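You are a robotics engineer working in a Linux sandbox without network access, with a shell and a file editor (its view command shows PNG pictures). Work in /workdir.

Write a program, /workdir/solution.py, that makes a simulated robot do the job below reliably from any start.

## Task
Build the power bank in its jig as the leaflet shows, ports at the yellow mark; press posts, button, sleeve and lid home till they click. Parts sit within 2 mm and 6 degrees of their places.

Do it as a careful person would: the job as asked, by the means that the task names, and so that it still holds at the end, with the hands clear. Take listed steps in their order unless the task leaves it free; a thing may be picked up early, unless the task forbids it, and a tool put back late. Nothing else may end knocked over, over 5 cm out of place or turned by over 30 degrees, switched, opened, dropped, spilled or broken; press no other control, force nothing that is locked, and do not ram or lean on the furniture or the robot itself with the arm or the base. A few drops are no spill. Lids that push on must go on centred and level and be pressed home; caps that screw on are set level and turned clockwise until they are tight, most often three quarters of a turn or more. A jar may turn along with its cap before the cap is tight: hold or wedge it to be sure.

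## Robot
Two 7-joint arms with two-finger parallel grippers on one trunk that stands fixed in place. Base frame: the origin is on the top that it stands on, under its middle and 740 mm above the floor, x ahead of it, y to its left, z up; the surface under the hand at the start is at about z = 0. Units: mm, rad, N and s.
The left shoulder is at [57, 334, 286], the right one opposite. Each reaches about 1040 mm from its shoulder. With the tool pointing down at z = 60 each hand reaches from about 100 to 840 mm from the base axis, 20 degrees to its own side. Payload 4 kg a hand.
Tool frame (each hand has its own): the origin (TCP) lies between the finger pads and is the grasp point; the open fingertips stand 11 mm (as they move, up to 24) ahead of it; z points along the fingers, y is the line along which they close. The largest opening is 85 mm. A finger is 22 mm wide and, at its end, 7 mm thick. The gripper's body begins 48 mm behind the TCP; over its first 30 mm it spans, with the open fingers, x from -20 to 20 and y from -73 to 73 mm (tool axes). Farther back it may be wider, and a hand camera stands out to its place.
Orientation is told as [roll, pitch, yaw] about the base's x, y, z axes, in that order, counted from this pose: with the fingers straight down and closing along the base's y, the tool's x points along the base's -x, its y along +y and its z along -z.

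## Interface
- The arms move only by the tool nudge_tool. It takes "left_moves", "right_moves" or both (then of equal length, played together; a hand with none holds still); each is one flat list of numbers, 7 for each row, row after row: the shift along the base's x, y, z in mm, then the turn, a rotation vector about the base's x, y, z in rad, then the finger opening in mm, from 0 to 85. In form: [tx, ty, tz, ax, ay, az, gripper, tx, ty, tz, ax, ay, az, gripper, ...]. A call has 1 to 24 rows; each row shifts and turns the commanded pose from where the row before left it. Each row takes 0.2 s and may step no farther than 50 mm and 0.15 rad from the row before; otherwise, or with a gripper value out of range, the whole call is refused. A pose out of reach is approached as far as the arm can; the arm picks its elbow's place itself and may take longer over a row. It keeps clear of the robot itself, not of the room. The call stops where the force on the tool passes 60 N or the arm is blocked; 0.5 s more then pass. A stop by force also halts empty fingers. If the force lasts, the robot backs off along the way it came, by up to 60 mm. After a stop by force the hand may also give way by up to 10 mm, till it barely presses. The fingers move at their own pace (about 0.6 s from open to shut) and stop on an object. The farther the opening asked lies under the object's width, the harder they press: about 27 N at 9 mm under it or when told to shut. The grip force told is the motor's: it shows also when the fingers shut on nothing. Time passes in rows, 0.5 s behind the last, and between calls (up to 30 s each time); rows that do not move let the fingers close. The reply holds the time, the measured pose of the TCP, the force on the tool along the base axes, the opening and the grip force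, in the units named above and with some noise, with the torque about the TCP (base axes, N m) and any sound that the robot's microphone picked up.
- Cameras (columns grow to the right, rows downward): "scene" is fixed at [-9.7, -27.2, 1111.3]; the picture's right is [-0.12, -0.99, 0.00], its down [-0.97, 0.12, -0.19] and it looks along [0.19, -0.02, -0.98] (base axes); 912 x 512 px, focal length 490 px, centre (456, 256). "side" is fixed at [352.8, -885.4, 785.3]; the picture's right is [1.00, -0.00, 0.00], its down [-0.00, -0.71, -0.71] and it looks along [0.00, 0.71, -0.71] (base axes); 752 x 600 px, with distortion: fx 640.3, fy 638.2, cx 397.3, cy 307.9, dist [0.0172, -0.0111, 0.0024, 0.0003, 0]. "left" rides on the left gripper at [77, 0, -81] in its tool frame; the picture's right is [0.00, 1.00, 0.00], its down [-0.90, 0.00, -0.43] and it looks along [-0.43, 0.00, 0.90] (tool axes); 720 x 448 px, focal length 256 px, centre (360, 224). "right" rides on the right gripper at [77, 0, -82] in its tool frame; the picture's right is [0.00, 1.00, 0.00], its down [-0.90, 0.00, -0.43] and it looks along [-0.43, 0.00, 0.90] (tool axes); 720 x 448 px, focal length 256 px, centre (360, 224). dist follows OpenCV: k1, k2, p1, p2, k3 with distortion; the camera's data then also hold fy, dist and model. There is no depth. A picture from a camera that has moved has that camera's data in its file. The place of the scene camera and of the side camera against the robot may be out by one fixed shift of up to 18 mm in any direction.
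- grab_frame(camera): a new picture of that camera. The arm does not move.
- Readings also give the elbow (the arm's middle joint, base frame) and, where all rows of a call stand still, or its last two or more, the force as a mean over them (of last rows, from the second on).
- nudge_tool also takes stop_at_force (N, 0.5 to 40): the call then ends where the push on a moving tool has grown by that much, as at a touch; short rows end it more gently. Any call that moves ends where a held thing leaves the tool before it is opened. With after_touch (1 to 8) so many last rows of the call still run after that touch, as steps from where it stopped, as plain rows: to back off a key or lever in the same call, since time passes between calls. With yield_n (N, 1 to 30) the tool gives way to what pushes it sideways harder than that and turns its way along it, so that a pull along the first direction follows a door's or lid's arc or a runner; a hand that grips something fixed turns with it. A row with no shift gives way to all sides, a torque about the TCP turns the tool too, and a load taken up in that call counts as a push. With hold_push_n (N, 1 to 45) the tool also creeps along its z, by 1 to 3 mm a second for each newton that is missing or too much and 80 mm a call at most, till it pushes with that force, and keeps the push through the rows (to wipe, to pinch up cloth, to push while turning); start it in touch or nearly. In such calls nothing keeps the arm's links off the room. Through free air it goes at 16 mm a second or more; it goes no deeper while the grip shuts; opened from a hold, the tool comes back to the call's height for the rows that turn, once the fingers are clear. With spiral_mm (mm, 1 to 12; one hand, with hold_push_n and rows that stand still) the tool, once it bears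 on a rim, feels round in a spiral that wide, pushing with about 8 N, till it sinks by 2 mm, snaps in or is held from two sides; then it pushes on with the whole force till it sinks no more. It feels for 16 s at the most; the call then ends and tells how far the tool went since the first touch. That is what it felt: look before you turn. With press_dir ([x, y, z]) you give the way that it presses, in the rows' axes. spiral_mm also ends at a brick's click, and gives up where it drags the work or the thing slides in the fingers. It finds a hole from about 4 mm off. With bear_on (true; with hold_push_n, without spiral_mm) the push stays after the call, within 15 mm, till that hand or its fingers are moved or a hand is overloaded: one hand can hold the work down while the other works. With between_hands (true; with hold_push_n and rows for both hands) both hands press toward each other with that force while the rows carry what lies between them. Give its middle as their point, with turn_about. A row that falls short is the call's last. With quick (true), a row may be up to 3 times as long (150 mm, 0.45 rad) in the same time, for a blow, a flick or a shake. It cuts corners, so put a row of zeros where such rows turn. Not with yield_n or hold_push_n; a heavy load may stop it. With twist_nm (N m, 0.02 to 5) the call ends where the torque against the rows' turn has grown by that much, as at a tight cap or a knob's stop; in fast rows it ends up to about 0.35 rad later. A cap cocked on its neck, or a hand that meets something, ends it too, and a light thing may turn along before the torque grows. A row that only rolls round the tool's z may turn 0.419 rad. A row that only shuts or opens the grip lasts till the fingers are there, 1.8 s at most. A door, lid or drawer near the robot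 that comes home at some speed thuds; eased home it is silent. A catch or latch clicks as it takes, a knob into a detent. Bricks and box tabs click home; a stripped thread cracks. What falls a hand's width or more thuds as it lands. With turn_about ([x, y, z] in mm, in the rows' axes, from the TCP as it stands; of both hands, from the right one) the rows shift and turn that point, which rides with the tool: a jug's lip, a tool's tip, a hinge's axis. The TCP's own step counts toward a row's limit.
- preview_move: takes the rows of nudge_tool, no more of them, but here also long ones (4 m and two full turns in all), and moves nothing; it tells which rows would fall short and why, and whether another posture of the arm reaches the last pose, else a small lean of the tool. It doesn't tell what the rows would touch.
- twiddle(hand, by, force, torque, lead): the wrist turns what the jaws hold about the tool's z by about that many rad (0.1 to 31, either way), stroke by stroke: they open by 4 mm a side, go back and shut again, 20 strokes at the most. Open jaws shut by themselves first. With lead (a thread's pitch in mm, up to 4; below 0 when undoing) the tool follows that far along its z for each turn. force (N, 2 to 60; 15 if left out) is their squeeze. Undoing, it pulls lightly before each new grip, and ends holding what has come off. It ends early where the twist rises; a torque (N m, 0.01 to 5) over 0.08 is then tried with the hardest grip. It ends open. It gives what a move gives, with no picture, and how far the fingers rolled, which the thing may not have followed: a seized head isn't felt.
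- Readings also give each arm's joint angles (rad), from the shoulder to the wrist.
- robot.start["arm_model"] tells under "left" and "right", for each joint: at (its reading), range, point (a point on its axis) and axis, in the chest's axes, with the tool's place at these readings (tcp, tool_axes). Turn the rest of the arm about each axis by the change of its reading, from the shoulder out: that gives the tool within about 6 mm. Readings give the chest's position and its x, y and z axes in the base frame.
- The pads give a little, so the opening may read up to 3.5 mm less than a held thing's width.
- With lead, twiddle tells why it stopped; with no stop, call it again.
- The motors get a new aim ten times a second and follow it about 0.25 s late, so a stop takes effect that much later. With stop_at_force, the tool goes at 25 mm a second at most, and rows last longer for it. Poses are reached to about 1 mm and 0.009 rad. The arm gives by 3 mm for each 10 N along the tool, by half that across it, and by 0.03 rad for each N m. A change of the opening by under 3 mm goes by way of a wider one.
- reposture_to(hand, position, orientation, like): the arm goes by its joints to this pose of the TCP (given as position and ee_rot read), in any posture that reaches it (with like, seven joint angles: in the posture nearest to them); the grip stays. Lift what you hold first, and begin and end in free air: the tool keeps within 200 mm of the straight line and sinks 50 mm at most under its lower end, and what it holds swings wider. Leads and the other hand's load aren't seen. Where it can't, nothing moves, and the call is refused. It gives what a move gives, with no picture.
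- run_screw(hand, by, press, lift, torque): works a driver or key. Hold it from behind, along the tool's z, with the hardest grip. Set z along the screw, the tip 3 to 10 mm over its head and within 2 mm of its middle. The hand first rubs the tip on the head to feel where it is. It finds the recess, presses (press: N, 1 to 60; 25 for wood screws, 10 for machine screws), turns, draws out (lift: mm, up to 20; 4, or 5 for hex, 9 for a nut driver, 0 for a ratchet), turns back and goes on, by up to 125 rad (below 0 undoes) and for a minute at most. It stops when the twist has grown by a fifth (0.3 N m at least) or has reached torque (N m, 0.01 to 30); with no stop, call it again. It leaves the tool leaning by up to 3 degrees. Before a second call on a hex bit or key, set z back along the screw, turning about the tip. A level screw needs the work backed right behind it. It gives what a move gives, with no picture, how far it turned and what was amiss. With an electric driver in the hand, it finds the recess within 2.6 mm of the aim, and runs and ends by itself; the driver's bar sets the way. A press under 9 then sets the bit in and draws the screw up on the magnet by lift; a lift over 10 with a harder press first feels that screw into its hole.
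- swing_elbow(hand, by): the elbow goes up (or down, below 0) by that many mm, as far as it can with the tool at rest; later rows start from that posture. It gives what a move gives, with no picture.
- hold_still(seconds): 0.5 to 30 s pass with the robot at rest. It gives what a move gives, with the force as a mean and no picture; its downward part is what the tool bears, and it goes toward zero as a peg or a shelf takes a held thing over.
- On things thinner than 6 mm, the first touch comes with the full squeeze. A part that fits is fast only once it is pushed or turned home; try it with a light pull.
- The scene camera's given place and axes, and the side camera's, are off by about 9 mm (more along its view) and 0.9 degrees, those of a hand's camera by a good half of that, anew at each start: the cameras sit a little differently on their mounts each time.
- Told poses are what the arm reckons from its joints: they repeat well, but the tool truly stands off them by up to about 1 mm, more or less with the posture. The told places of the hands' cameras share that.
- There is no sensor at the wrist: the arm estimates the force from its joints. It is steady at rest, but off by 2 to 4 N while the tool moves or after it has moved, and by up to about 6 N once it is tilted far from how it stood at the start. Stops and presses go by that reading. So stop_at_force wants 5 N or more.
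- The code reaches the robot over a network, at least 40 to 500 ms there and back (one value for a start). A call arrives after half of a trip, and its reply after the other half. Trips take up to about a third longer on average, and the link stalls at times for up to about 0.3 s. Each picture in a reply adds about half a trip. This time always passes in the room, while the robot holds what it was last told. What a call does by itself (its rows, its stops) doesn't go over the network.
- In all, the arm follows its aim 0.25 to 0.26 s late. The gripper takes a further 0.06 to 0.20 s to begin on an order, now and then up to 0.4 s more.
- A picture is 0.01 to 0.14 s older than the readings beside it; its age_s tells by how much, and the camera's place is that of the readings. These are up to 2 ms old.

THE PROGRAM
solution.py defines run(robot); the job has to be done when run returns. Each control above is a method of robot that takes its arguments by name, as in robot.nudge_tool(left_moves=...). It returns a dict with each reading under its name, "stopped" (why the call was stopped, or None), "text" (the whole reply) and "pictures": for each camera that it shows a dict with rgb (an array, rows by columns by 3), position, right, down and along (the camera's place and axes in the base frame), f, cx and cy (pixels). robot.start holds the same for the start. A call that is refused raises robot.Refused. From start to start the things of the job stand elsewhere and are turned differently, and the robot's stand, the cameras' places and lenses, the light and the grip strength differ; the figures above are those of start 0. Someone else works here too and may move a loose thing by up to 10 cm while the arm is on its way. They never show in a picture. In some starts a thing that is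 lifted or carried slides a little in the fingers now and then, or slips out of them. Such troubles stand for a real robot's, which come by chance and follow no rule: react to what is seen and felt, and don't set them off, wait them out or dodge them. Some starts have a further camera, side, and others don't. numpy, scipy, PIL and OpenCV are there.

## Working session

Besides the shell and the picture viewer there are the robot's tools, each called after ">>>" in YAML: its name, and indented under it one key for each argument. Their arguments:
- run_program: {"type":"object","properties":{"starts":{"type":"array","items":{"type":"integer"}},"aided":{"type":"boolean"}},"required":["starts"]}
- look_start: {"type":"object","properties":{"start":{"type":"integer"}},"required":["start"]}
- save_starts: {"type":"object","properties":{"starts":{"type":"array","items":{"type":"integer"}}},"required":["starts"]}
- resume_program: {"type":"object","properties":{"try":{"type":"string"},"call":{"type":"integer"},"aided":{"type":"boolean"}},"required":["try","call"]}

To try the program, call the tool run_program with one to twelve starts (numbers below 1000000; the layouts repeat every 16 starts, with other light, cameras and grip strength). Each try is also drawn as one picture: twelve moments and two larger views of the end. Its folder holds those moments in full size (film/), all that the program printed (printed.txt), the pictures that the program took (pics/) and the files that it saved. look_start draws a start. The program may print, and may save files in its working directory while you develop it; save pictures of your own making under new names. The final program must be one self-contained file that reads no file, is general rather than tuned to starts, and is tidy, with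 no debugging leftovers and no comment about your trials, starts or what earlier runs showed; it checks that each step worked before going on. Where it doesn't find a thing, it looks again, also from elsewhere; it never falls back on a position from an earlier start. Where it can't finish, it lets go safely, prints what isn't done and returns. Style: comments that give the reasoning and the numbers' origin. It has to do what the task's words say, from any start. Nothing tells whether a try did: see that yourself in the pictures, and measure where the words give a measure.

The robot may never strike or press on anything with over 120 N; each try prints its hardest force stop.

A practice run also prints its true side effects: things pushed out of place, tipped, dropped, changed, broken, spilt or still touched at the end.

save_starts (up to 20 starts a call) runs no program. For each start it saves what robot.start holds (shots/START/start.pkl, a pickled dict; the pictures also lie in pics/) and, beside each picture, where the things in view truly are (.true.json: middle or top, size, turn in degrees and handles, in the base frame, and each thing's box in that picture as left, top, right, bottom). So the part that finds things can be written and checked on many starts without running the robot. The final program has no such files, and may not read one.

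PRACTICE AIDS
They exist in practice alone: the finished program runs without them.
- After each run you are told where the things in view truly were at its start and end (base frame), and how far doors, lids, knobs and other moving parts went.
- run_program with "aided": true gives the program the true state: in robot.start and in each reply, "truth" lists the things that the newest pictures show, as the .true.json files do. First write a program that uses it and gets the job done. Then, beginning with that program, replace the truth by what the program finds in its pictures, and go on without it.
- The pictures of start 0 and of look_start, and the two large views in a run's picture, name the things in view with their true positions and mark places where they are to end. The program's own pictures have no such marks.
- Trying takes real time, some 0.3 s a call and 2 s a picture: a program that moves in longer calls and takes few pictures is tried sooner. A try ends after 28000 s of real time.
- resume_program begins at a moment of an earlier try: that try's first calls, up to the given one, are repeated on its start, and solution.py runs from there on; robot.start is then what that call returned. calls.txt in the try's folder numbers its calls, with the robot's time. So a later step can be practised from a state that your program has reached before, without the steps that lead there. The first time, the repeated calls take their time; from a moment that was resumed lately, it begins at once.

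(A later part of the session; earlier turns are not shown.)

```bash
cd /workdir; cat src/46_things.py src/47_bench.py
```

```text
# ---------------------------------------------------------------------------
# The loose parts
# ---------------------------------------------------------------------------

ROUND = ("post", "cell", "button")
ONE_WAY = ("jig", "board", "lid")  # their two ends differ
ALIKE_ENDS = ("post", "sleeve")  # they look the same upside down, but do not click so


def nearest_views(views, point, count):
    """The closest views of a point, all of one hand: the arms disagree by up to 2 mm."""
    showing = sorted((view for view in views if view.shows(point[None])[0]), key=lambda view: length(view.eye - point))
    return [view for view in showing if view.lens is showing[0].lens][:count]


def resting(kind, up):
    """How a part rests when its direction `up` is uppermost.

    Returns a frame in the part, at the middle of the face that it lies on with
    x along that face, and the part's size along the axes of that frame.
    """
    faces = [Z, -Z, unit(up * (1, 1, 0))] if kind in ROUND else [Z, -Z, Y, -Y, X, -X]
    top = max(faces, key=up.dot)
    along = X if top[2] or not (kind in ROUND or top[0]) else Z
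    axes = np.column_stack([along, np.cross(top, along), top])
    size = length(axes.T * np.ptp(SHAPES[kind].solids.bounds(), axis=0))
    return pose(SHAPES[kind].middle - top * size[2] / 2, axes), size


class Thing:
    def __init__(self, kind, frame):
        self.kind, self.shape, self.frame = kind, SHAPES[kind], frame
        self.share = 0.0  # of its outline, that the last pictures bore out
        self.top_seen = False  # whether a hand has looked straight at its top or underside
        self.toppled = abs(frame[2, 2]) < 0.7  # whether it was found on its side

    @property
    def solids(self):
        return self.shape.solids.at(self.frame)

    @property
    def middle(self):
        return apply(self.frame, self.shape.middle)

    @property
    def up(self):
        """Which way is up, in the part's own axes."""
        return self.frame[2, :3]

    def refit(self, views, off, hiders=Boxes()):
        """Fit the pose to the views, from a guess that is about `off` mm wrong."""
        if self.kind not in ROUND:
            turns = (0.03, 0.015, 0.015)
        elif abs(self.up[2]) > 0.9995 or self.kind == "button":
            turns = (0.003, 0.003, 1e-4)  # what rests on so small a face rests level
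        else:
            turns = np.array([1, 1, 1e-3]) * 0.7 / self.shape.middle[2]
        self.frame, self.share = fit(self.shape, self.frame, views, off * np.r_[1, 1, 1, turns], hiders)
        return self

    def bed(self, ground, views, hiders):
        """Take a bar's tilt from the ground that it lies on, unless the pictures speak against it.

        From above, its roll shows only to about 5 degrees. At rest, its middle
        is as low as the ground under its underside lets it be.
        """
        if self.kind in ROUND:
            return
        rest, size = resting(self.kind, self.up)
        top = self.frame @ rest @ shift(z=size[2])  # it is the top that the pictures place well
        sole = shift(*top[:2, 3]) @ turn(Z * yaw_of(top))
        grid = np.array(list(itertools.product(np.linspace(-0.5, 0.5, 81), np.linspace(-0.5, 0.5, 25), [0]))) * size
        rise_x, rise_y, height = linprog(Z, -grid - Z, -ground.heights(apply(sole, grid)),
                                         bounds=[(-0.7, 0.7), (-0.7, 0.7), (0, None)]).x
        bedded = sole @ shift(z=height) @ turn_about(Z * size[2], np.arcsin([rise_y, -rise_x, 0])) @ inverse(rest)
        frame, share = fit(self.shape, bedded, views, (1.5, 1.5, 0.7, 0.004, 0.004, 0.01), hiders, pivot=bedded @ rest)
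        if share > self.share - 0.06:
            self.frame, self.share = frame, share

    def reconsider(self, views, hiders):
        """From afar, a bar looks much the same moved on by some holes. Returns whether it had been taken wrongly."""
        rivals = [self.frame @ shift(x) for x in (-44, -22, 22, 44) if self.kind not in ROUND]
        best = max((Thing(self.kind, frame).refit(views, 2, hiders) for frame in rivals),
                   key=lambda thing: thing.share, default=self)
        if wrong := best.share > self.share + 0.12:
            self.frame, self.share = best.frame, best.share
        return wrong

    def choose_face(self, views, hiders):
        """The button's outline tells how its axis lies, and only its small hole which end is the underside."""
        def hole_shows(thing):
            """By how much a spot near the middle of the underside is darker than all of a ring around it."""
            spots = np.array([0 * X, *3.1 * spokes(1.1)])[:, None] + np.outer(np.linspace(-1.5, 1.5, 9), Z)
            spots, total = apply(thing.frame, spots), 0.0
            for view in views:
                if unit(thing.middle - view.eye) @ thing.frame[:3, 2] > 0.4 and not hiders.hide(view.eye, spots).any():
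                    red = np.log(sample(view.rgb, view.project(spots), cv2.INTER_CUBIC)[..., 0] + 5.0)
                    total += max(0, *(red[1:].min(axis=0) - red[0])) - 0.06  # grain gives that much
            return total

        def best_of(places, tips):
            frames = [pose(place) @ turn(tip) @ pose(-self.shape.middle) for place in places for tip in tips]
            return max((Thing(self.kind, frame).refit(views, 3, hiders) for frame in frames),
                       key=lambda thing: thing.share + 0.03 * thing.up[2])

        rolled_to = best_of(self.middle + [0 * X, *9 * spokes(0.8)], [0 * X]).middle
        best = best_of([rolled_to], (0 * X, *spokes(3.2) * PI / 2))
        self.frame, self.share = max(best, best.turned_over(), key=hole_shows).frame, best.share

    def turned_over(self, axis=X):
        """The same thing after half a turn about the middle of its main body."""
        solids = self.shape.solids
        return Thing(self.kind, self.frame @ turn_about(solids.middles[solids.halves.prod(axis=1).argmax()], axis * PI))

    def merit(self, axis, views, hiders):
        """What speaks for this pose against the one turned over. Top up has the benefit of the doubt."""
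        telltales = self.shape.at(self.frame).unlike(self.shape.at(self.turned_over(axis).frame))
        if self.kind in ROUND:  # from farther off, the rings on their ends run together
            views = [view for view in views if length(view.eye - self.middle) < 190]
        return evidence(telltales, views, hiders, chance=0.3 - 0.1 * self.up[2]) + 5 * self.up[2]

    def choose_side(self, views, hiders):
        """Turned over or end for end, only details differ. Returns whether it had been taken wrongly."""
        if self.kind in (*ALIKE_ENDS, "button") or self.top_seen:
            return False
        before = self.frame
        for axis in (Z, X, Y, Z) if self.kind in ONE_WAY else (X,):
            other = self.turned_over(axis).refit(views, 1.5, hiders)
            if other.merit(axis, views, hiders) > self.merit(axis, views, hiders) + 12:
                self.frame, self.share = other.frame, other.share
        return self.frame is not before


def candidates(table, views, kind, attitude, count, supports, hiders=Boxes()):
    """Places where a thing may lie with this roll and pitch, each fitted to the nearest views."""
    shape, (roll, pitch), found = SHAPES[kind], attitude, []
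    rest = turn(Y * pitch) @ turn(X * roll) @ pose(-shape.middle)
    rest = shift(z=-shape.solids.at(rest).bounds()[0, 2]) @ rest
    leaning = pitch or roll % (PI / 2)
    round_trip = 2 * PI if leaning or kind in ONE_WAY else 0.01 if kind in ROUND and roll != PI / 2 else PI
    for frame in table.guesses(shape, rest, np.arange(0, round_trip, 0.07), supports, count):
        thing = Thing(kind, frame)
        near = nearest_views(views, thing.middle, 5)
        if leaning and near:
            thing.refit(near, 7, hiders)
        if len(near) > 1 and thing.refit(near, 4, hiders).share > 0.15:
            found.append(thing.refit(near, 2, hiders))
            if kind == "board" and thing.share > 0.3:  # its plate fits all four ways round
                found += [thing.turned_over(axis).refit(near, 2, hiders) for axis in (X, Y, Z)]
    return found


# ---------------------------------------------------------------------------
# What is where
# ---------------------------------------------------------------------------

TABLE_AREA = np.array([(-60, -680), (740, 580)])  # as far as the hands reach on the table
# Shares of an outline: a true fit has 0.5 to 0.9, less if partly hidden; patterned cloth can give 0.4.
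SURE, FAIR, LIKELY = 0.52, 0.44, 0.28
# The trunk's foot, bracket and mast, and the feet of the two arms.
OWN_BODY = (box(52, 52, (0, 100)) + box((-110, 78), 32, (90, 190)) + box((-160, -70), 30, (0, 1100))
            + box((12, 108), (282, 378), (0, 240)) + box((12, 108), (-378, -282), (0, 240)))
# In the jig's frame: the mat with its six rests; and the leaflet, taken a little
# steeper than it is to leave some room, with the wall behind it.
MAT = box(380, (-125, 145), (-JIG_TOP, MAT_TOP - JIG_TOP)) + union(
    box(3.5, 16, (0, 7)).at(shift(x + end, y, MAT_TOP - JIG_TOP))
    for x, y in ((-222, -23), (222, -23), (222, -89)) for end in (-52, 52))
BACKDROP = (box(215, (0, 60), (0, 325)).at(shift(0, 164.5, -JIG_TOP) @ turn(-X * 0.51))
            + box(900, (390, 500), (0, 1200)))
RACK_PLACES = [shift(x, 10, MAT_TOP - JIG_TOP) @ turn(Z * PI / 2) for x in (-352, 352)]
LEVEL = np.array([1, 1, 0.01, 1e-4, 1e-4, 0.01])  # the freedom of a level thing of known height
# Rolls and pitches to search with: upright, on the side and upside down; and leaning on something.
LEVEL_ATTITUDES = [(0, 0), (PI / 2, 0), (PI, 0)]
LEANING_ATTITUDES = [(0, 0.2), (0, 0.5), (0.8, 0), (1.25, 0), (PI / 2, 0.3), (2, 0), (2.4, 0), (PI, 0.2), (PI, 0.5)]


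class Bench:
    def __init__(self):
        self.jig, self.racks = None, []
        self.loose = []  # things that lie about
        self.clutter = Boxes()  # other things, as far as they are known
        self.empty_places = []  # where a find did not stand a closer look
        self.snags = []  # poses at which a hand failed to get hold of the present part
        self.kept_free = Boxes()  # room that is being cleared for a hand
        self.first_views, self.first_places = [], []  # the table as it was before anything was touched
        self.built = Shape()  # in the frame of the stack
        self.stack = np.eye(4)

    def standing(self, but=None):
        """Everything whose pose is known, as shapes in the base frame."""
        things = [thing for thing in [self.jig] + self.racks + self.loose if thing not in (None, but)]
        return [(thing.shape, thing.frame) for thing in things] + [(self.built, self.stack)]

    def hiders(self, but=None):
        return union(shape.hiders.at(frame) for shape, frame in self.standing(but))

    def ground(self):
        return box(2000, 2000, (-100, 0)) + (MAT.at(self.jig.frame) if self.jig else Boxes())

    def supports(self):
        return self.ground() + union(thing.solids for thing in [self.jig] + self.racks)

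    def obstacles(self, but=None):
        things = union(shape.solids.at(frame) for shape, frame in self.standing(but))
        return things + OWN_BODY.grown(6) + (BACKDROP.at(self.jig.frame) if self.jig else Boxes())

    def snag_cost(self, tool):
        """What keeps a hand from trying again just what has failed."""
        return sum(6 * abs(tool[:3, 1] @ snag[:3, 1]) / (1 + length((tool - snag)[:3, 3]) / 20) for snag in self.snags)

    def find_jig(self, table, views):
        """Find the jig and the racks, trim each camera on them, and note the clutter."""
        found = [jig for jig in candidates(table, views, "jig", (0, 0), 3, (MAT_TOP,)) if jig.share > LIKELY]
        if not found:
            return
        best = max(found, key=lambda jig: jig.share).frame
        ways = [shift(*best[:2, 3], JIG_TOP) @ turn(Z * (yaw_of(best) + half)) for half in (0, PI)]
        near = nearest_views(views, best[:3, 3], 8)
        self.jig = Thing("jig", max(ways, key=lambda frame: evidence(JIG.at(frame), near)))
        self.racks = [Thing("rack", self.jig.frame @ place) for place in RACK_PLACES]
        for lens in dict.fromkeys(view.lens for view in views):
            own = [view for view in views if view.lens is lens]
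            for thing in [self.jig] + self.racks:
                thing.frame, _ = fit(thing.shape, thing.frame, nearest_views(own, thing.middle, 8), 3 * LEVEL)
            calibrate_by_shapes(own, [self.jig] + self.racks)
            self.find_clutter(own)
        self.stack = self.jig.frame

    def in_racks(self, views, kind):
        """Rods that may stand in the racks' holes; from above they are too small to search for."""
        places = {"post": (75,), "cell": (-75, -25, 25)}.get(kind, ())
        things = [Thing(kind, rack.frame @ shift(x)) for rack in self.racks for x in places]
        return [thing.refit(nearest_views(views, thing.middle, 5), 2, self.hiders()) for thing in things]

    def on_stack(self, views, step):
        """The step's part, if it has been left in or over its place; else None."""
        # A post can lean by 0.12 rad in its hole, and a bar hang on the posts by as much.
        tilts = 0.12 * (spokes(1.1) if step.kind in ROUND else np.outer((-1, -0.5, 0.5, 1), Y))
        things = [Thing(step.kind, self.stack @ shift(step.x, 0, height) @ turn(tilt))
                  for height in np.arange(step.seat, step.entry + 5, 5) for tilt in (0 * Z, *tilts)]
        best = max((thing.refit(nearest_views(views, thing.middle, 5), 2, self.hiders()) for thing in things),
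                   key=lambda thing: thing.share)
        return best if best.share > SURE else None

    def find_clutter(self, views):
        """Mark whatever else stands out from the table, by the features on it."""
        points = feature_points(views)
        unknown = (self.obstacles() + self.ground()).gaps(points).min(axis=0) > 6
        points = points[unknown & (points[:, 2] > 14) & (points[:, 2] < 125)]
        self.clutter += union(box(8, 8, 8).at(pose(point)) for point in np.unique((points / 5).round() * 5, axis=0))

    def clear_clutter(self, thing):
        """A part's own features are no clutter; nor are lone ones, which are mismatches."""
        clutter = self.clutter[thing.solids.gaps(self.clutter.middles).min(axis=0) > 12]
        apart = length((clutter.middles[:, None] - clutter.middles)[..., :2])
        self.clutter = clutter[((apart > 15) & (apart < 60)).sum(axis=1) > 3]

    def has_room(self, thing, in_the_open):
        """Whether a find is neither inside something known nor a picture on the leaflet."""
        taken = union(other.solids for other in self.loose)
        if in_the_open:
            taken = self.hiders() + self.ground()[:2].grown(-3) + OWN_BODY + BACKDROP.at(self.jig.frame @ shift(z=25))
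        solids = thing.solids  # a bar's ends do not count, as a post may run through them
        return Boxes(solids.frames, np.minimum(solids.halves, 62)).clearance(taken) > -3

    def is_mirage(self, thing):
        """Whether a find shows about as well in the first pictures, when that part was known to be elsewhere."""
        if any(kind == thing.kind and length(place - thing.middle) < 40 for kind, place in self.first_places):
            return False
        views = nearest_views(self.first_views, thing.middle, 5)
        return Thing(thing.kind, thing.frame).refit(views, 1, self.hiders()).share > thing.share - 0.12

    def add(self, thing, views):
        """Take a find into the loose things. What has toppled off the mat lies with its top away from it."""
        self.clear_clutter(thing)
        hiders, inside = self.hiders() + self.clutter, apply(inverse(self.jig.frame), thing.middle)
        outward = self.jig.frame[:3, :2] @ (inside - np.clip(inside, *MAT.bounds()))[:2]
        if thing.frame[:3, 2] @ (Z + 0.5 * unit(outward)) < 0:
            thing.frame = thing.turned_over().frame
            thing.refit(views, 1.5, hiders)
        thing.reconsider(views, hiders)
        thing.choose_side(views, hiders)
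        thing.bed(self.supports(), views, hiders)
        self.loose.append(thing)

    def find_parts(self, table, views, wanted, effort):
        """Add the wanted parts to the loose things, the surest first. Returns what is still missing.

        With an effort of 1 or 2, they may also lean or lie on the stack, and weaker finds are accepted.
        """
        wanted = Counter(wanted)
        found = [(thing, False) for kind in wanted for thing in self.in_racks(views, kind)]
        tops = set(JIG_TOP + self.built.solids.heights(np.outer((-55, 55), X)))
        rounds = [(attitude, (0, MAT_TOP)) for attitude in LEVEL_ATTITUDES]
        if effort:
            rounds += [(attitude, (top,)) for top in tops | {JIG_TOP} for attitude in LEVEL_ATTITUDES]
            rounds += [(attitude, (top,)) for top in sorted(tops | {MAT_TOP + 4}) for attitude in LEANING_ATTITUDES]
        for number, (attitude, supports) in enumerate(rounds, 1):
            needed = SURE if number < len(rounds) else FAIR if effort < 2 else LIKELY
            for kind, count in wanted.items():
                found += [(thing, True) for thing in candidates(table, views, kind, attitude, count + 4 + 4 * effort, supports,
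                                                                self.hiders() + self.clutter if effort else Boxes())]
            for thing, in_the_open in sorted(found, key=lambda entry: -entry[0].share):
                tried = any(length(thing.middle - place) < 12 for place in self.empty_places)
                if (thing.share > (SURE if tried else needed) and wanted[thing.kind]
                        and self.has_room(thing, in_the_open) and not self.is_mirage(thing)):
                    self.add(thing, nearest_views(views, thing.middle, 5))
                    wanted -= Counter([thing.kind])
        return wanted
```

```bash
cd /workdir; cat src/50_arm.py src/55_grasps.py
```

```text
# ---------------------------------------------------------------------------
# One arm
# ---------------------------------------------------------------------------

# From robot.start["arm_model"], with some room left at the joints' limits and
# at the straight elbow and wrist.
SHOULDER, UPPER_ARM, FOREARM, HAND = np.array([60, 330, 285.7]), 420.8, 314.3, 309.5
LOWEST_JOINTS = np.array([-2.3, -0.3, -3.0, 0.35, -2.85, 0.05, -2.85])
HIGHEST_JOINTS = np.array([2.3, 1.9, 3.0, 2.51, 2.85, 1.95, 2.85])
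# The hand camera with its bracket, the plug opposite, the wrist and its collar.
WRIST_BOXES = (box((30, 97), 20, (-115, -72)) + box((-60, -30), 17, (-137, -85))
               + box(46, 46, (-HAND - 46, -140)) + box((30, 86), 50, (-215, -155)))
SHUT = 0.4  # mm; empty jaws read 0, and the thinnest hold is 1.4


class Mishap(Exception):
    """A step did not go as it should; the caller looks again and tries anew."""


def hand_pose(place, yaw, pitch=0.0):
    """The hand pointing down. Its camera looks straight down at a pitch of 0.445."""
    return pose(place) @ turn(Z * yaw) @ turn(Y * (PI + pitch))


@lru_cache
def hand_boxes(opening):
    return gripper_boxes(opening) + WRIST_BOXES


def strain(joints):
    """A cost for postures near a joint's limit, where the arm follows less well."""
    room = np.minimum(joints - LOWEST_JOINTS, HIGHEST_JOINTS - joints)
    return 5 * np.maximum((0.2, 0.1, 0, 0.3, 0.3, 0.35, 0.3) - room, 0).sum() + 0.1 * abs(joints[6]) + 0.5 * joints[1]


def gap(moving, fixed):
    """The clearance between two sets of boxes, of which only the near ones count."""
    return moving.clearance(fixed.near(moving.middles, length(moving.halves).max() + 20))


def step_between(start, goal):
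    """The shift and the turn, about the base's axes, from one pose to another."""
    return np.r_[goal[:3, 3] - start[:3, 3], turn_of(goal @ inverse(start))]


def stepped(start, step):
    return pose(step[:3]) @ turn_about(start[:3, 3], step[3:]) @ start


class Arm:
    def __init__(self, robot, readings, name):
        self.robot, self.readings, self.name = robot, readings, name
        self.side = 1 if name == "left" else -1
        self.shoulder = SHOULDER * (1, self.side, 1)
        self.signs = np.array([-self.side, 1, self.side, 1, self.side, 1, self.side])
        self.parked = hand_pose((270, 600 * self.side, 250), PI)
        self.lens = Lens()
        self.aim, self.opening = self.tool, 85.0  # what the arm was last told
        self.held, self.held_width, self.setbacks = None, 0.0, 0
        # The held thing's pose in the tool frame: as measured, and as expected from how it was taken.
        self.grip = self.expected_grip = np.eye(4)
        self.grip_views = []

    def read(self, what):
        return np.array(self.readings[f"{self.name}_{what}"], float)

    @property
    def tool(self):
        axes = Rotation.from_euler("xyz", self.read("ee_rot")).as_matrix()
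        return pose(self.read("position"), axes) @ turn(Y * PI)

    @property
    def width(self):
        return float(self.read("grip_width"))

    def take(self, thing, grip):
        self.held, self.held_width, self.setbacks = thing, self.width, 0
        self.expect(grip)

    def expect(self, grip):
        self.grip, self.expected_grip, self.grip_views = grip, grip, []

    def has_lost(self):
        return self.held is not None and self.width < max(self.held_width - 4, SHUT)

    def let_go(self):
        self.held = None
        self.set_opening(self.held_width + 8)

    def joints_for(self, tool):
        """The joint angles with the elbow up, or None where the pose is out of reach."""
        wrist = apply(tool, -HAND * Z) - self.shoulder
        cosine = (wrist @ wrist - UPPER_ARM ** 2 - FOREARM ** 2) / (2 * UPPER_ARM * FOREARM)
        elbow, heading = np.arccos(np.clip(cosine, -1, 1)), np.arctan2(wrist[1], wrist[0])
        lean = np.arccos(unit(wrist)[2]) - np.arctan2(FOREARM * np.sin(elbow), UPPER_ARM + FOREARM * np.cos(elbow))
        rest = turn(-Y * (lean + elbow)) @ turn(-Z * heading) @ tool
        joints = np.array([heading, lean, 0, elbow, np.arctan2(rest[1, 2], rest[0, 2]), tilt_of(rest),
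                           np.arctan2(-rest[2, 1], rest[2, 0])]) * self.signs
        return joints if ((joints > LOWEST_JOINTS) & (joints < HIGHEST_JOINTS)).all() else None

    def posture(self, joints):
        """The tool's pose and the boxes of the two long links at these angles."""
        q = joints * self.signs
        upper = pose(self.shoulder) @ turn(Z * q[0]) @ turn(Y * q[1]) @ turn(Z * q[2])
        fore = upper @ shift(z=UPPER_ARM) @ turn(Y * q[3])
        wrist = fore @ shift(z=FOREARM) @ turn(Z * q[4]) @ turn(Y * q[5])
        links = box(48, 70, (0, UPPER_ARM + 48)).at(upper) + box(44, 50, (0, FOREARM)).at(fore)
        return wrist @ turn(Z * (q[6] + PI)) @ shift(z=HAND), links

    def limb(self, tool, opening):
        """The whole arm's boxes with the hand at this pose, which must be in reach."""
        return self.posture(self.joints_for(tool))[1] + hand_boxes(opening).at(tool)

    def reaches(self, *tools):
        return all(self.joints_for(tool) is not None for tool in tools)

    def load_boxes(self):
        """The hand and what it holds, in the tool frame."""
        return hand_boxes(round(self.width)) + (self.held.shape.solids.at(self.grip) if self.held else Boxes())

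    def boxes(self):
        return self.posture(self.read("joint angles"))[1] + self.load_boxes().at(self.tool)

    def listen(self, reply):
        """A catch snaps as it takes, and pops if it springs open again."""
        heard = str(reply.get("heard"))
        self.readings["snaps"] += heard.count("snap") + heard.count("click")
        self.readings["pops"] += heard.count("pop")
        return reply

    def look(self):
        picture = self.listen(self.robot.grab_frame(camera=self.name))["pictures"][self.name]
        view = View(picture, self.tool, self.width, self.lens)
        if self.held:
            view.hiders = self.held.shape.solids.at(self.tool @ self.grip).grown(1)
        return view

    def nudge(self, steps, **options):
        """Play the steps as rows. Returns whether all of them were played."""
        rows = [float(v) for step in steps for v in (*step, self.opening)]
        self.readings.update(self.listen(self.robot.nudge_tool(**{f"{self.name}_moves": rows}, **options)))
        for step in steps:
            self.aim = stepped(self.aim, step)
        if self.readings["stopped"]:
            self.aim = self.tool
        return not self.readings["stopped"]

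    def slide(self, goal, pace=30.0, **options):
        """Go straight to a pose, by `pace` mm a row. Returns whether nothing stopped it."""
        step = step_between(self.aim, goal)
        count = int(max(length(step[:3]) / pace, length(step[3:]) / 0.12)) + 1
        return all(self.nudge([step / count] * min(24, count - done), **options) for done in range(0, count, 24))

    def move(self, goal, pace=30.0):
        for _ in range(2):
            if not self.slide(goal, pace):
                break
            if length(self.tool[:3, 3] - goal[:3, 3]) < 4:
                return
            self.aim = self.tool
        raise Mishap(f"the {self.name} hand did not get there ({self.readings['stopped']})")

    def feel(self, goal, force=7.0, pace=5.0):
        """Go on until something is touched. Returns the way that was left, in mm."""
        self.slide(goal, pace, stop_at_force=force)
        return length(self.tool[:3, 3] - goal[:3, 3])

    def settle(self, goal, points, within):
        """Bring these points (tool frame) to within so many mm of their goals, sideways.

        Every move of some size ends up to half a mm and 5 mrad off, by chance,
        while tiny moves go in jerks of 1 mm. So the hand draws back a little
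        and comes again until it stands well.
        """
        self.move(goal, 15)
        for attempt in range(12):
            if length((apply(self.tool, points) - apply(goal, points))[:, :2]).max() < within + 0.02 * attempt:
                break
            away = np.array([1.5, 1.5, 0, 0.015, 0.015, 0.015]) * (-1) ** attempt + (0, 0, 3, 0, 0, 0)
            self.nudge([away, 0.25 * step_between(self.tool, goal) - away, np.zeros(6)])

    def set_opening(self, opening):
        self.opening = float(np.clip(opening, 0, 85))
        self.nudge([np.zeros(6)])

    def sweep(self, goal):
        """Go the way that evenly turning joints would, but by rows."""
        start, end = self.read("joint angles"), self.joints_for(goal)
        for joints in np.linspace(start, end, 2 + int(np.abs(end - start).max() / 0.25))[1:]:
            if not self.slide(self.posture(joints)[0]):
                return
        self.move(goal)

    def reposture(self, goal):
        angles = Rotation.from_matrix((goal @ turn(Y * PI))[:3, :3]).as_euler("xyz")
        try:
            self.readings.update(self.listen(self.robot.reposture_to(
                hand=self.name, position=goal[:3, 3].tolist(), orientation=angles.tolist(),
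                like=self.joints_for(goal).tolist())))
        except self.robot.Refused:
            self.sweep(goal)
        self.aim = self.tool if self.readings["stopped"] else goal
        if self.readings["stopped"]:
            raise Mishap(f"the {self.name} arm was stopped ({self.readings['stopped']})")


# ---------------------------------------------------------------------------
# Ways to hold a part
# ---------------------------------------------------------------------------

# `tool` and `way_in` (from where the fingers stand clear) are in the part's frame.
Grasp = namedtuple("Grasp", "tool way_in width cost")

# What the fingers close on, for a part that is the right way up: its length and
# width, how high over the underside their tips may stay (best first), and its place.
# The board is too thin to pinch off the table; it is taken by one socket, or over all three.
Handle = namedtuple("Handle", "span width lows place", defaults=[np.eye(4)])
HANDLES = {"foot": [Handle(112, 29.7, [0.5])], "post": [Handle(8, 8, [60])],
           "minus rail": [Handle(112, 24, [-3, -0.5])], "plus rail": [Handle(112, 24, [-3, -0.5])],
           "deep spacer": [Handle(112, 24, [2, 10])], "cell": [Handle(18, 18, [37, 47])],
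           "shallow spacer": [Handle(112, 24, [1, 6])], "button": [Handle(10, 10.5, [1.5, 4])],
           "board": [Handle(14, 6.8, [3.5], shift(-28)), Handle(7, 57.8, [4.5, 6.5], shift(-30.4) @ turn(Z * PI / 2))],
           "sleeve": [Handle(112, 29.8, [60])], "lid": [Handle(112, 30, [4])]}
LEANS = (0, 0.25, -0.25, 0.5, -0.5, PI / 4, -PI / 4)


def pinch(x, low, depth, lean, width):
    """The hand with its lowest corner at height `low`, and the lowest `depth` mm of its pads around x."""
    tool = turn(Y * (PI + lean)) @ shift(z=-fingertip(width))
    pad = apply(tool, [(across, 0, fingertip(width) - back) for across in range(-11, 12, 2) for back in range(0, 30, 2)])
    bottom = pad[:, 2].min()
    return shift(x - pad[pad[:, 2] <= bottom + depth, 0].mean(), 0, low - bottom) @ tool


def wall_pinches(rest, size):
    """A sleeve on its flat side is too wide for the jaws, so they pinch one of its narrow walls.

    The hand leans out from an open end, and the upper corner of one finger
    reaches in as far as the sleeve's upper lip allows.
    """
    for end, wall, lean, flip in itertools.product((-PI / 2, PI / 2), (-82, 82), (0.5, 0.65, 0.8), (0, PI)):
        frame = rest @ turn(Z * end)
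        low = 1.5 + 11 * np.sin(lean)  # of the fingertip's middle
        x = size[1] / 2 + 11 / np.cos(lean) - (size[2] - 4.5 - low) * np.tan(lean)
        tool = hand_pose((x, wall, low), 0, lean) @ shift(z=-fingertip(2)) @ turn(Z * flip)
        yield Grasp(frame @ tool, frame[:3, :3] @ tool[:3, 2] * 42, 2.1, 4 * (0.8 - lean))


def grasps(kind, up=Z):
    """The ways to take a part whose direction `up` is uppermost."""
    rest, size = resting(kind, up)
    handles, standing = HANDLES[kind], kind in ROUND and rest[2, 2]
    if rest[2, 2] <= 0:
        lows = [max(0.5, size[2] - 20), max(size[2] / 2 - 1.5, size[2] - 10)]
        handles = [Handle(*size[:2], lows)]
        if size[0] < 75 and not standing:  # rolled against something, it can still be taken by its two ends
            handles.append(Handle(32, size[0], [lows[1] / 2, size[2] / 2], turn(Z * PI / 2)))
        if kind == "board" and rest[1, 2]:  # it rests on one edge and its sockets; the other edge stands free
            handles = [Handle(112, 1.4, [16.5], shift(y=apply(inverse(rest), 0.7 * Z)[1]))]
    if handles[0].width > 80:
        return list(wall_pinches(rest, size))
    yaws, found = np.arange(24) * PI / 12 if standing else (0, PI), []
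    for rank, (span, width, lows, place) in enumerate(handles):
        reach = max(span / 2 - 11, 0)
        offsets = np.linspace(-reach, reach, 2 * int(np.ceil(reach / 15)) + 1)
        spots = list(itertools.product(offsets, lows))
        if span > 100:  # of a bar that lies beside the stack, only a very end may be free
            spots += itertools.product((3 - size[0] / 2, size[0] / 2 - 3), lows)
        elif span > 60:  # and so of a rod that has rolled under something
            spots += [(-span / 2, lows[0]), (span / 2, lows[0])]
        for (offset, low), lean in itertools.product(spots, LEANS):
            # A toppled button is held by the half that will be uppermost, so that it can be stood up.
            upward = (size[2] / 2 - low) * np.tan(lean) if kind == "button" and rest[2, 2] <= 0 else 0
            tool = pinch(offset + upward, low, size[2] - low, lean, width)
            cost = 3 * rank + abs(offset) / 20 + 4 * abs(lean) + 1.5 * lows.index(low)
            found += [Grasp(rest @ place @ turn(Z * yaw) @ tool, rest[:3, 2] * (low - size[2] - 14), width, cost)
                      for yaw in yaws]
    return found
```

```bash
cd /workdir; cat src/60_plan.py
```

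```text
# ---------------------------------------------------------------------------
# Planning: nothing moves here
# ---------------------------------------------------------------------------

CRUISE = 135  # nothing on the bench is taller than the finished bank, 125 mm
DETOURS = ((0, 0, 40), (0, 0, 110), (-70, 0, 70), (70, 0, 70), (-150, 0, 20), (-130, 0, 160), (0, 0, 220))

Pick = namedtuple("Pick", "cost arm thing grasp opening")
Push = namedtuple("Push", "arm start way")
Meeting = namedtuple("Meeting", "cost giver_tool grasp")


def raised(tool, load):
    """The pose straight above at which the hand and its load pass over everything."""
    return shift(z=max(0, CRUISE - load.at(tool).bounds()[0, 2])) @ tool


def way_in(frame, grasp):
    """The hand's pose where it stands clear of a part, and where it closes on it."""
    return frame @ pose(-grasp.way_in) @ grasp.tool, frame @ grasp.tool


def cheapest(options, price):
    """The option with the least price. Each comes with a lower bound, which saves pricing most."""
    best = None
    for bound, option in sorted(options, key=lambda entry: entry[0]):
        if best and best[0] <= bound:
            break
        priced = price(bound, *option)
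        if priced and (not best or priced[0] < best[0]):
            best = priced
    return best


class Planner:
    def __init__(self, bench, arms):
        self.bench, self.arms = bench, arms

    def other(self, arm):
        return self.arms[arm is self.arms[0]]

    def without(self, things):
        """A planner for the bench as it would be with these things gone."""
        bench = copy.copy(self.bench)
        bench.loose = [thing for thing in bench.loose if thing not in things]
        return Planner(bench, self.arms)

    def can_work(self, arm, tool):
        """Whether the arm reaches this pose and the air above it, with its forearm clear of the robot."""
        idle = self.other(arm)
        if not arm.reaches(tool, shift(z=CRUISE) @ tool):
            return False
        forearm = arm.posture(arm.joints_for(tool))[1][1:]
        return forearm.bounds()[0, 0] > 130 or forearm.clearance(OWN_BODY + idle.limb(idle.parked, 85)[:1]) > 10

    def route(self, arm, goal):
        """Poses to pass, the goal last, such that turning the joints evenly hits nothing; or None."""
        load = arm.load_boxes()
        fixed = self.bench.obstacles(but=arm.held) + self.bench.ground() + self.other(arm).boxes()

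        def room(joints):
            tool, links = arm.posture(joints)
            return min(gap(load.at(tool), fixed), gap(links[1:], fixed))

        def passable(start, end):
            shares = np.linspace(0, 1, 5 + int(np.abs(end - start).max() / 0.12))[:, None]
            path = start + shares * (end - start)
            places = np.array([arm.posture(joints)[0][:3, 3] for joints in path])
            # reposture_to refuses a way that sinks by 50 mm or strays by 200.
            return (places[:, 2].min() > places[[0, -1], 2].min() - 35
                    and length(places - places[0] - shares * (places[-1] - places[0])).max() < 170
                    and all(room(joints) > margin for joints in path[1:-1]))

        def vias():
            for detour, share in itertools.product(DETOURS, (0.5, 0, 1, 0.25, 0.75)):
                via = pose(detour) @ arm.posture(here + share * (there - here))[0]
                if (joints := arm.joints_for(via)) is not None and room(joints) > margin + 5:
                    yield via, joints

        if arm.reaches(goal):
            here, there = arm.read("joint angles"), arm.joints_for(goal)
            margin = min(12, room(here) - 3, room(there) - 3)
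            if room(there) > 0 and passable(here, there):
                return [goal]
            ways, unreached = [([], here)], dict(enumerate(vias() if room(there) > 0 else ()))
            for stops, start in ways:  # breadth first: the list grows on the way
                for number, (via, joints) in list(unreached.items()):
                    if passable(start, joints):
                        if passable(joints, there):
                            return stops + [via, goal]
                        ways.append((stops + [via], unreached.pop(number)[1]))
        return None

    def placing(self, arm, step, grip, width):
        """The best turn for a held part in the stack, with its cost; None if this grip will not do."""
        turns = 1 if step.kind in ONE_WAY else 24 if step.kind in ROUND else 2
        fixed, options = self.bench.obstacles(but=arm.held), []
        # Held at a very end, a bar's far hole is out of sight.
        if grip[2, 2] > -0.65 or abs(apply(inverse(grip), Z * fingertip(width))[0]) > 68:
            return None
        for number in range(turns):
            place = shift(step.x, 0, step.seat) @ turn(Z * 2 * PI * number / turns)
            tool = self.bench.stack @ place @ inverse(grip)
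            if step.kind in ROUND:  # with the jaws square to the bank, or turned by steps from there
                place = place @ turn(-Z * (yaw_of(inverse(grip) @ turn(Z * PI / 2)) % (2 * PI / turns)))
                tool = self.bench.stack @ place @ inverse(grip)
            if arm.reaches(tool, shift(z=CRUISE - JIG_TOP - step.seat) @ tool):
                askew = abs(tool[:3, 1] @ self.bench.stack[:3, 0])
                options.append((strain(arm.joints_for(tool)) + askew, (place, tool)))

        def price(cost, place, tool):
            room = min(gap(hand_boxes(round(width) + 8).at(shift(z=z) @ tool), fixed) for z in (0, 30, 60))
            return (cost + max(0, 3 - room) / 2, place) if room > 0.5 else None

        return cheapest(options, price)

    def meeting(self, giver, step, grip, width):
        """Where one hand shows a part, so that the other can take it the right way up."""
        taker, fixed = self.other(giver), self.bench.obstacles() + box(2000, 2000, (-100, CRUISE))
        giving = hand_boxes(round(width) + 12)

        def postures(grasp):
            clear, closed = way_in(grip, grasp)
            across = unit(closed[:3, 2] - Z) * giver.side  # from the one wrist to the other
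            centred = turn(swing(across, Y)) @ pose(-closed[:3, 3] / 2)
            for roll, yaw, tip, x, y, z in itertools.product(np.arange(12) * PI / 6, (0, -0.5, 0.5), (0, -0.4, 0.4),
                                                             (250, 330), (-140, 0, 140), (240,)):
                tool = pose((x, y, z)) @ turn(Z * yaw) @ turn(X * tip) @ turn(Y * roll) @ centred
                if (giver.reaches(tool, tool @ shift(z=-90))
                        and taker.reaches(tool @ closed, tool @ clear @ shift(z=-70))):
                    over_stack = max(0, 1 - length((x, y) - self.bench.stack[:2, 3]) / 200)
                    yield (strain(giver.joints_for(tool)) + strain(taker.joints_for(tool @ closed)) + over_stack,
                           (tool, closed, grasp))

        def price_posture(cost, tool, closed, grasp):
            hands = giving.at(tool) + hand_boxes(round(grasp.width) + 14).at(tool @ closed)
            if gap(hands, fixed) > 10 and giver.limb(tool, width).clearance(taker.limb(tool @ closed, grasp.width)) > 4:
                return Meeting(cost, tool, grasp)
            return None

        def price_grasp(cost, grasp):
            placing = self.placing(taker, step, inverse(grasp.tool), grasp.width)
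            found = placing and cheapest(postures(grasp), price_posture)
            return found and found._replace(cost=cost)

        options = []
        for grasp in grasps(step.kind):
            room = min(hand_boxes(round(grasp.width) + 14).at(tool).clearance(giving) for tool in way_in(grip, grasp))
            if room > 6:
                options.append((grasp.cost + max(0, 20 - room) / 4, (grasp,)))
        return cheapest(sorted(options, key=lambda entry: entry[0])[:6], price_grasp)

    def picks(self, things):
        """Every grasp of these things that an arm can reach and has room for, with its cost."""
        ground = self.bench.ground()
        for thing, arm in itertools.product(things, self.arms):
            idle = self.other(arm)
            fixed = (self.bench.obstacles(but=thing) + idle.limb(idle.parked, 85).grown(40)).near(thing.middle, 450)
            clutter = self.bench.clutter.near(thing.solids.corners(), 100)
            hiders = clutter.grown(6) + self.bench.hiders(but=thing).near(thing.middle, 150)
            across = max(0, -arm.side * thing.middle[1]) / 200  # on its own side an arm has more room
            for grasp in grasps(thing.kind, thing.up):
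                clear, closed = way_in(thing.frame, grasp)
                if not self.can_work(arm, closed):
                    continue
                cost, options = grasp.cost + strain(arm.joints_for(closed)) + across + self.bench.snag_cost(closed), []
                cost += 6 * hiders.hide((clear @ NOMINAL_MOUNT)[:3, 3], thing.solids[0].corners()).mean()
                for spare in (14, 9, 5):  # mm by which the jaws open beyond the part's width
                    hand = hand_boxes(round(grasp.width) + spare)
                    room = gap(hand.at(closed) + hand.at(clear) + hand.at(shift(z=45) @ clear), fixed)
                    if room > 0.7 and gap(hand.at(closed), ground) > -1.8:
                        # The clutter is known only in spots, so it costs but does not forbid.
                        crowding = max(0, 25 - (hand.at(closed) + hand.at(clear)).clearance(clutter)) / 2
                        crowding += 3 * max(0, 2.4 - gap(hand.at(shift(z=3) @ closed), ground))  # beside a rest
                        options.append(Pick(cost + crowding + 6 / min(room, 6) + 6 / spare,
                                            arm, thing, grasp, grasp.width + spare))
                        if room > 5 and not crowding:
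                            break
                if options:
                    yield min(options, key=lambda pick: pick.cost)

    def pick(self, step, things):
        """The best grasp, if any: to place the part, else to hand it over, else to turn it toward upright."""
        picks, known = sorted(self.picks(things), key=lambda pick: pick.cost), {}

        def price(cost, pick):
            # Turning a round part about its axis changes nothing for placing it.
            key = (pick.arm, pick.grasp.tool[2 if step.kind in ROUND else slice(3)].round(2).tobytes())
            if key not in known:
                known[key] = self.placing(pick.arm, step, inverse(pick.grasp.tool), pick.grasp.width)
            return known[key] and pick._replace(cost=cost + known[key][0])

        def price_handover(cost, pick):
            meeting = self.meeting(pick.arm, step, inverse(pick.grasp.tool), pick.grasp.width)
            return meeting and pick._replace(cost=cost + meeting.cost)

        direct = [(pick.cost, (pick,)) for pick in picks if pick.thing.up[2] > 0.6]
        return (cheapest(direct, price) or cheapest([(pick.cost, (pick,)) for pick in picks[:40]], price_handover)
                or min(picks, key=lambda pick: pick.cost + 20 * pick.grasp.tool[2, 2], default=None))

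    def pushes(self, thing):
        """The pushes that bring a hemmed-in part to where it can be taken, the shortest first."""
        (rest, size), supports = resting(thing.kind, thing.up), self.bench.supports()
        sole, part, hand = thing.frame @ rest, thing.shape.hiders.at(thing.frame), hand_boxes(0)
        fixed = (self.bench.obstacles() + self.bench.ground()).near(thing.middle, 600)
        tightest = min(gap(part, fixed), 0) - 1.5
        # Whatever it may lie against is square to the jig.
        square = PI / 4 - (yaw_of(sole) - yaw_of(self.bench.jig.frame) + PI / 4) % (PI / 2)
        veers = dict.fromkeys((square * (abs(square) < 0.25), 0.3, -0.3, square))

        def passes(boxes, way, margin=0.0):
            return all(gap(boxes.at(pose(place)), fixed) > margin for place in np.linspace(0, way, int(length(way) / 15)))

        def starts(side, veer):
            """The shut fingers behind the middle of one side; off its middle they would slide past it."""
            face, (span, width) = sole @ turn(Z * side * PI / 2), np.roll(size[:2], side)
            spot = apply(face, (-span / 2, 0, size[2] / 2))
            frame = shift(*spot[:2]) @ turn(Z * (yaw_of(face) + veer))
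            for lean, yaw, offset, low in itertools.product((*LEANS, 0.12, -0.12), np.arange(4) * PI / 2,
                                                            np.linspace(-1, 1, 13), (1.5 - size[2] / 2, -1, 1)):
                tool = turn(X * lean) @ hand_pose(Z * fingertip(0), yaw)
                tool = frame @ shift(0, offset * (width / 4 + 8), spot[2] + low - hand.at(tool).bounds()[0, 2]) @ tool
                start, off_middle = pose(-18 * frame[:3, 0]) @ tool, (hand.at(tool).gaps(spot).min() + 1) / width
                if off_middle < 0.3 and passes(hand.at(start), Z * CRUISE):
                    cost = (abs(lean) + 12 * off_middle + self.bench.snag_cost(start)
                            + max(0, 4 - gap(hand.at(shift(z=2.5) @ start), fixed)))
                    yield from ((cost + strain(arm.joints_for(start)), arm, start)
                                for arm in self.arms if self.can_work(arm, start))

        options = {}
        for distance, side, veer in itertools.product((50, 100, 170, 280, 380), (0, 2, 1, 3), veers):
            way = distance * turn(Z * (yaw_of(sole) + side * PI / 2 + veer))[:3, 0]
            if not passes(part, way, tightest):
                continue
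            if (side, veer) not in options:
                options[side, veer] = sorted(starts(side, veer), key=lambda option: option[0])
            free = (Push(arm, start, way) for _, arm, start in options[side, veer]
                    if self.can_work(arm, pose(way) @ start) and passes(hand.at(start), way))
            lying = pose(sole[:3, 3] + way - 25 * unit(way)) @ turn(Z * yaw_of(sole))  # level, even if it leans now
            lying[2, 3] = supports.heights(box(*size / 2).grown(-3).at(lying).corners()).max()
            if (push := next(free, None)) and any(self.picks([Thing(thing.kind, lying @ inverse(rest))])):
                yield push

    def clearing(self, thing):
        """The way to take or push a part that the fewest others block: a grasp of one of them, and the room needed."""
        alone, rooms = self.without(self.bench.loose), []
        for pick in sorted(alone.picks([thing]), key=lambda pick: pick.cost):
            rooms.append(union(hand_boxes(round(pick.opening)).at(tool) for tool in way_in(thing.frame, pick.grasp)))
        for push in alone.pushes(thing):
            moving = hand_boxes(0).at(push.start) + thing.solids.grown(12)
            rooms.append(union(moving.at(pose(place)) for place in np.linspace(0, push.way, 12)))
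        options = [([other for other in self.bench.loose if other is not thing and gap(other.solids, room) < 2], room)
                   for room in rooms]
        for blockers, room in sorted(options, key=lambda option: len(option[0]) or np.inf)[:20]:
            if pick := min(self.picks(blockers), key=lambda pick: pick.cost, default=None):
                return pick, room
        return None, Boxes()

    def drawing_out(self, arm):
        """Poses that draw a part lengthwise from under clutter, which it would else lift along.

        To pass over what lies in the way it is tipped about its covered end, which stays as low as it can.
        """
        corners = arm.held.shape.solids.at(arm.aim @ arm.grip).corners().reshape(-1, 3)
        close, load = self.bench.clutter.near(corners, 40).middles, arm.load_boxes()
        fixed = self.bench.obstacles() + self.bench.ground().grown(-4)
        along = unit(np.cross(arm.aim[:3, 1], Z))
        along *= np.sign(((arm.aim[:3, 3] - close) @ along).sum())
        covered_end = corners[np.argmin(corners @ (along + Z))]
        for lift, distance, angle in itertools.product((2, 8, 14, 25) if len(close) else (), (65, 45), (0.1, 0.25, 0.4)):
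            tipping = shift(z=lift) @ turn_about(covered_end, np.cross(along, Z) * angle)
            way = [tipping @ pose(along * done) @ arm.aim for done in np.linspace(0, distance, 6)]
            if arm.reaches(*way, raised(way[-1], load)) and all(gap(load.at(tool), fixed) > 2 for tool in way):
                return [way[0], way[-1]]
        return []

    def setting_down(self, arm):
        """The hand's pose to put its part on free, level ground, as near to upright as it can; and the drop."""
        thing, ground, hand, options = arm.held, self.bench.ground(), hand_boxes(round(arm.width) + 14), []
        fixed, back = self.bench.obstacles() + self.bench.clutter + self.bench.kept_free, -arm.grip[2, :3]
        # The button is too small to hand over, so it is righted by way of its side.
        for rank, up in enumerate([Z] + [back * (1, 1, 0) + 1e-3 * X] * (thing.kind == "button") + [back]):
            rest, size = resting(thing.kind, up)
            tool = inverse(arm.grip @ rest)
            if thing.kind == "button":  # from 20 degrees on its rim it settles by itself, and the fingers stay higher
                tool = turn_about(unit(tool[:3, 2] * (1, 1, 0)) * size[0] / 2, 0.45 * swing(tool[:3, 2], -Z)) @ tool
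            drop = max(0, -hand.at(tool).bounds()[0, 2])  # where the fingers touch down before the part
            for x, y, yaw in itertools.product(range(135, 600, 35), range(-500, 501, 40), np.arange(8) * PI / 4):
                sole = shift(x, y, ground.heights((x, y, 0))[0]) @ turn(Z * yaw)
                goal = shift(z=drop) @ sole @ tool
                if tool[2, 2] < -0.6 and drop < 12 and arm.reaches(goal):
                    cost = 8 * rank + strain(arm.joints_for(goal)) + np.hypot(x - 330, y - 180 * arm.side) / 200
                    options.append((cost, box(*size[:2] / 2, (0, size[2])).at(sole), goal, drop))
        for margin, (_, part, goal, drop) in itertools.product((25, 12), sorted(options, key=lambda option: option[0])):
            level = np.ptp(ground.heights(part.grown(8).corners())) == 0 and gap(part + hand.at(goal), ground) > -0.5
            if (level and gap(part, fixed) > margin
                    and gap(hand.at(goal) + hand.at(shift(z=60) @ goal), fixed) > margin / 3
                    and self.can_work(arm, goal) and self.route(arm, raised(goal, arm.load_boxes()))):
                return goal, drop
        raise Mishap(f"there is no room to put the {thing.kind} down")
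```

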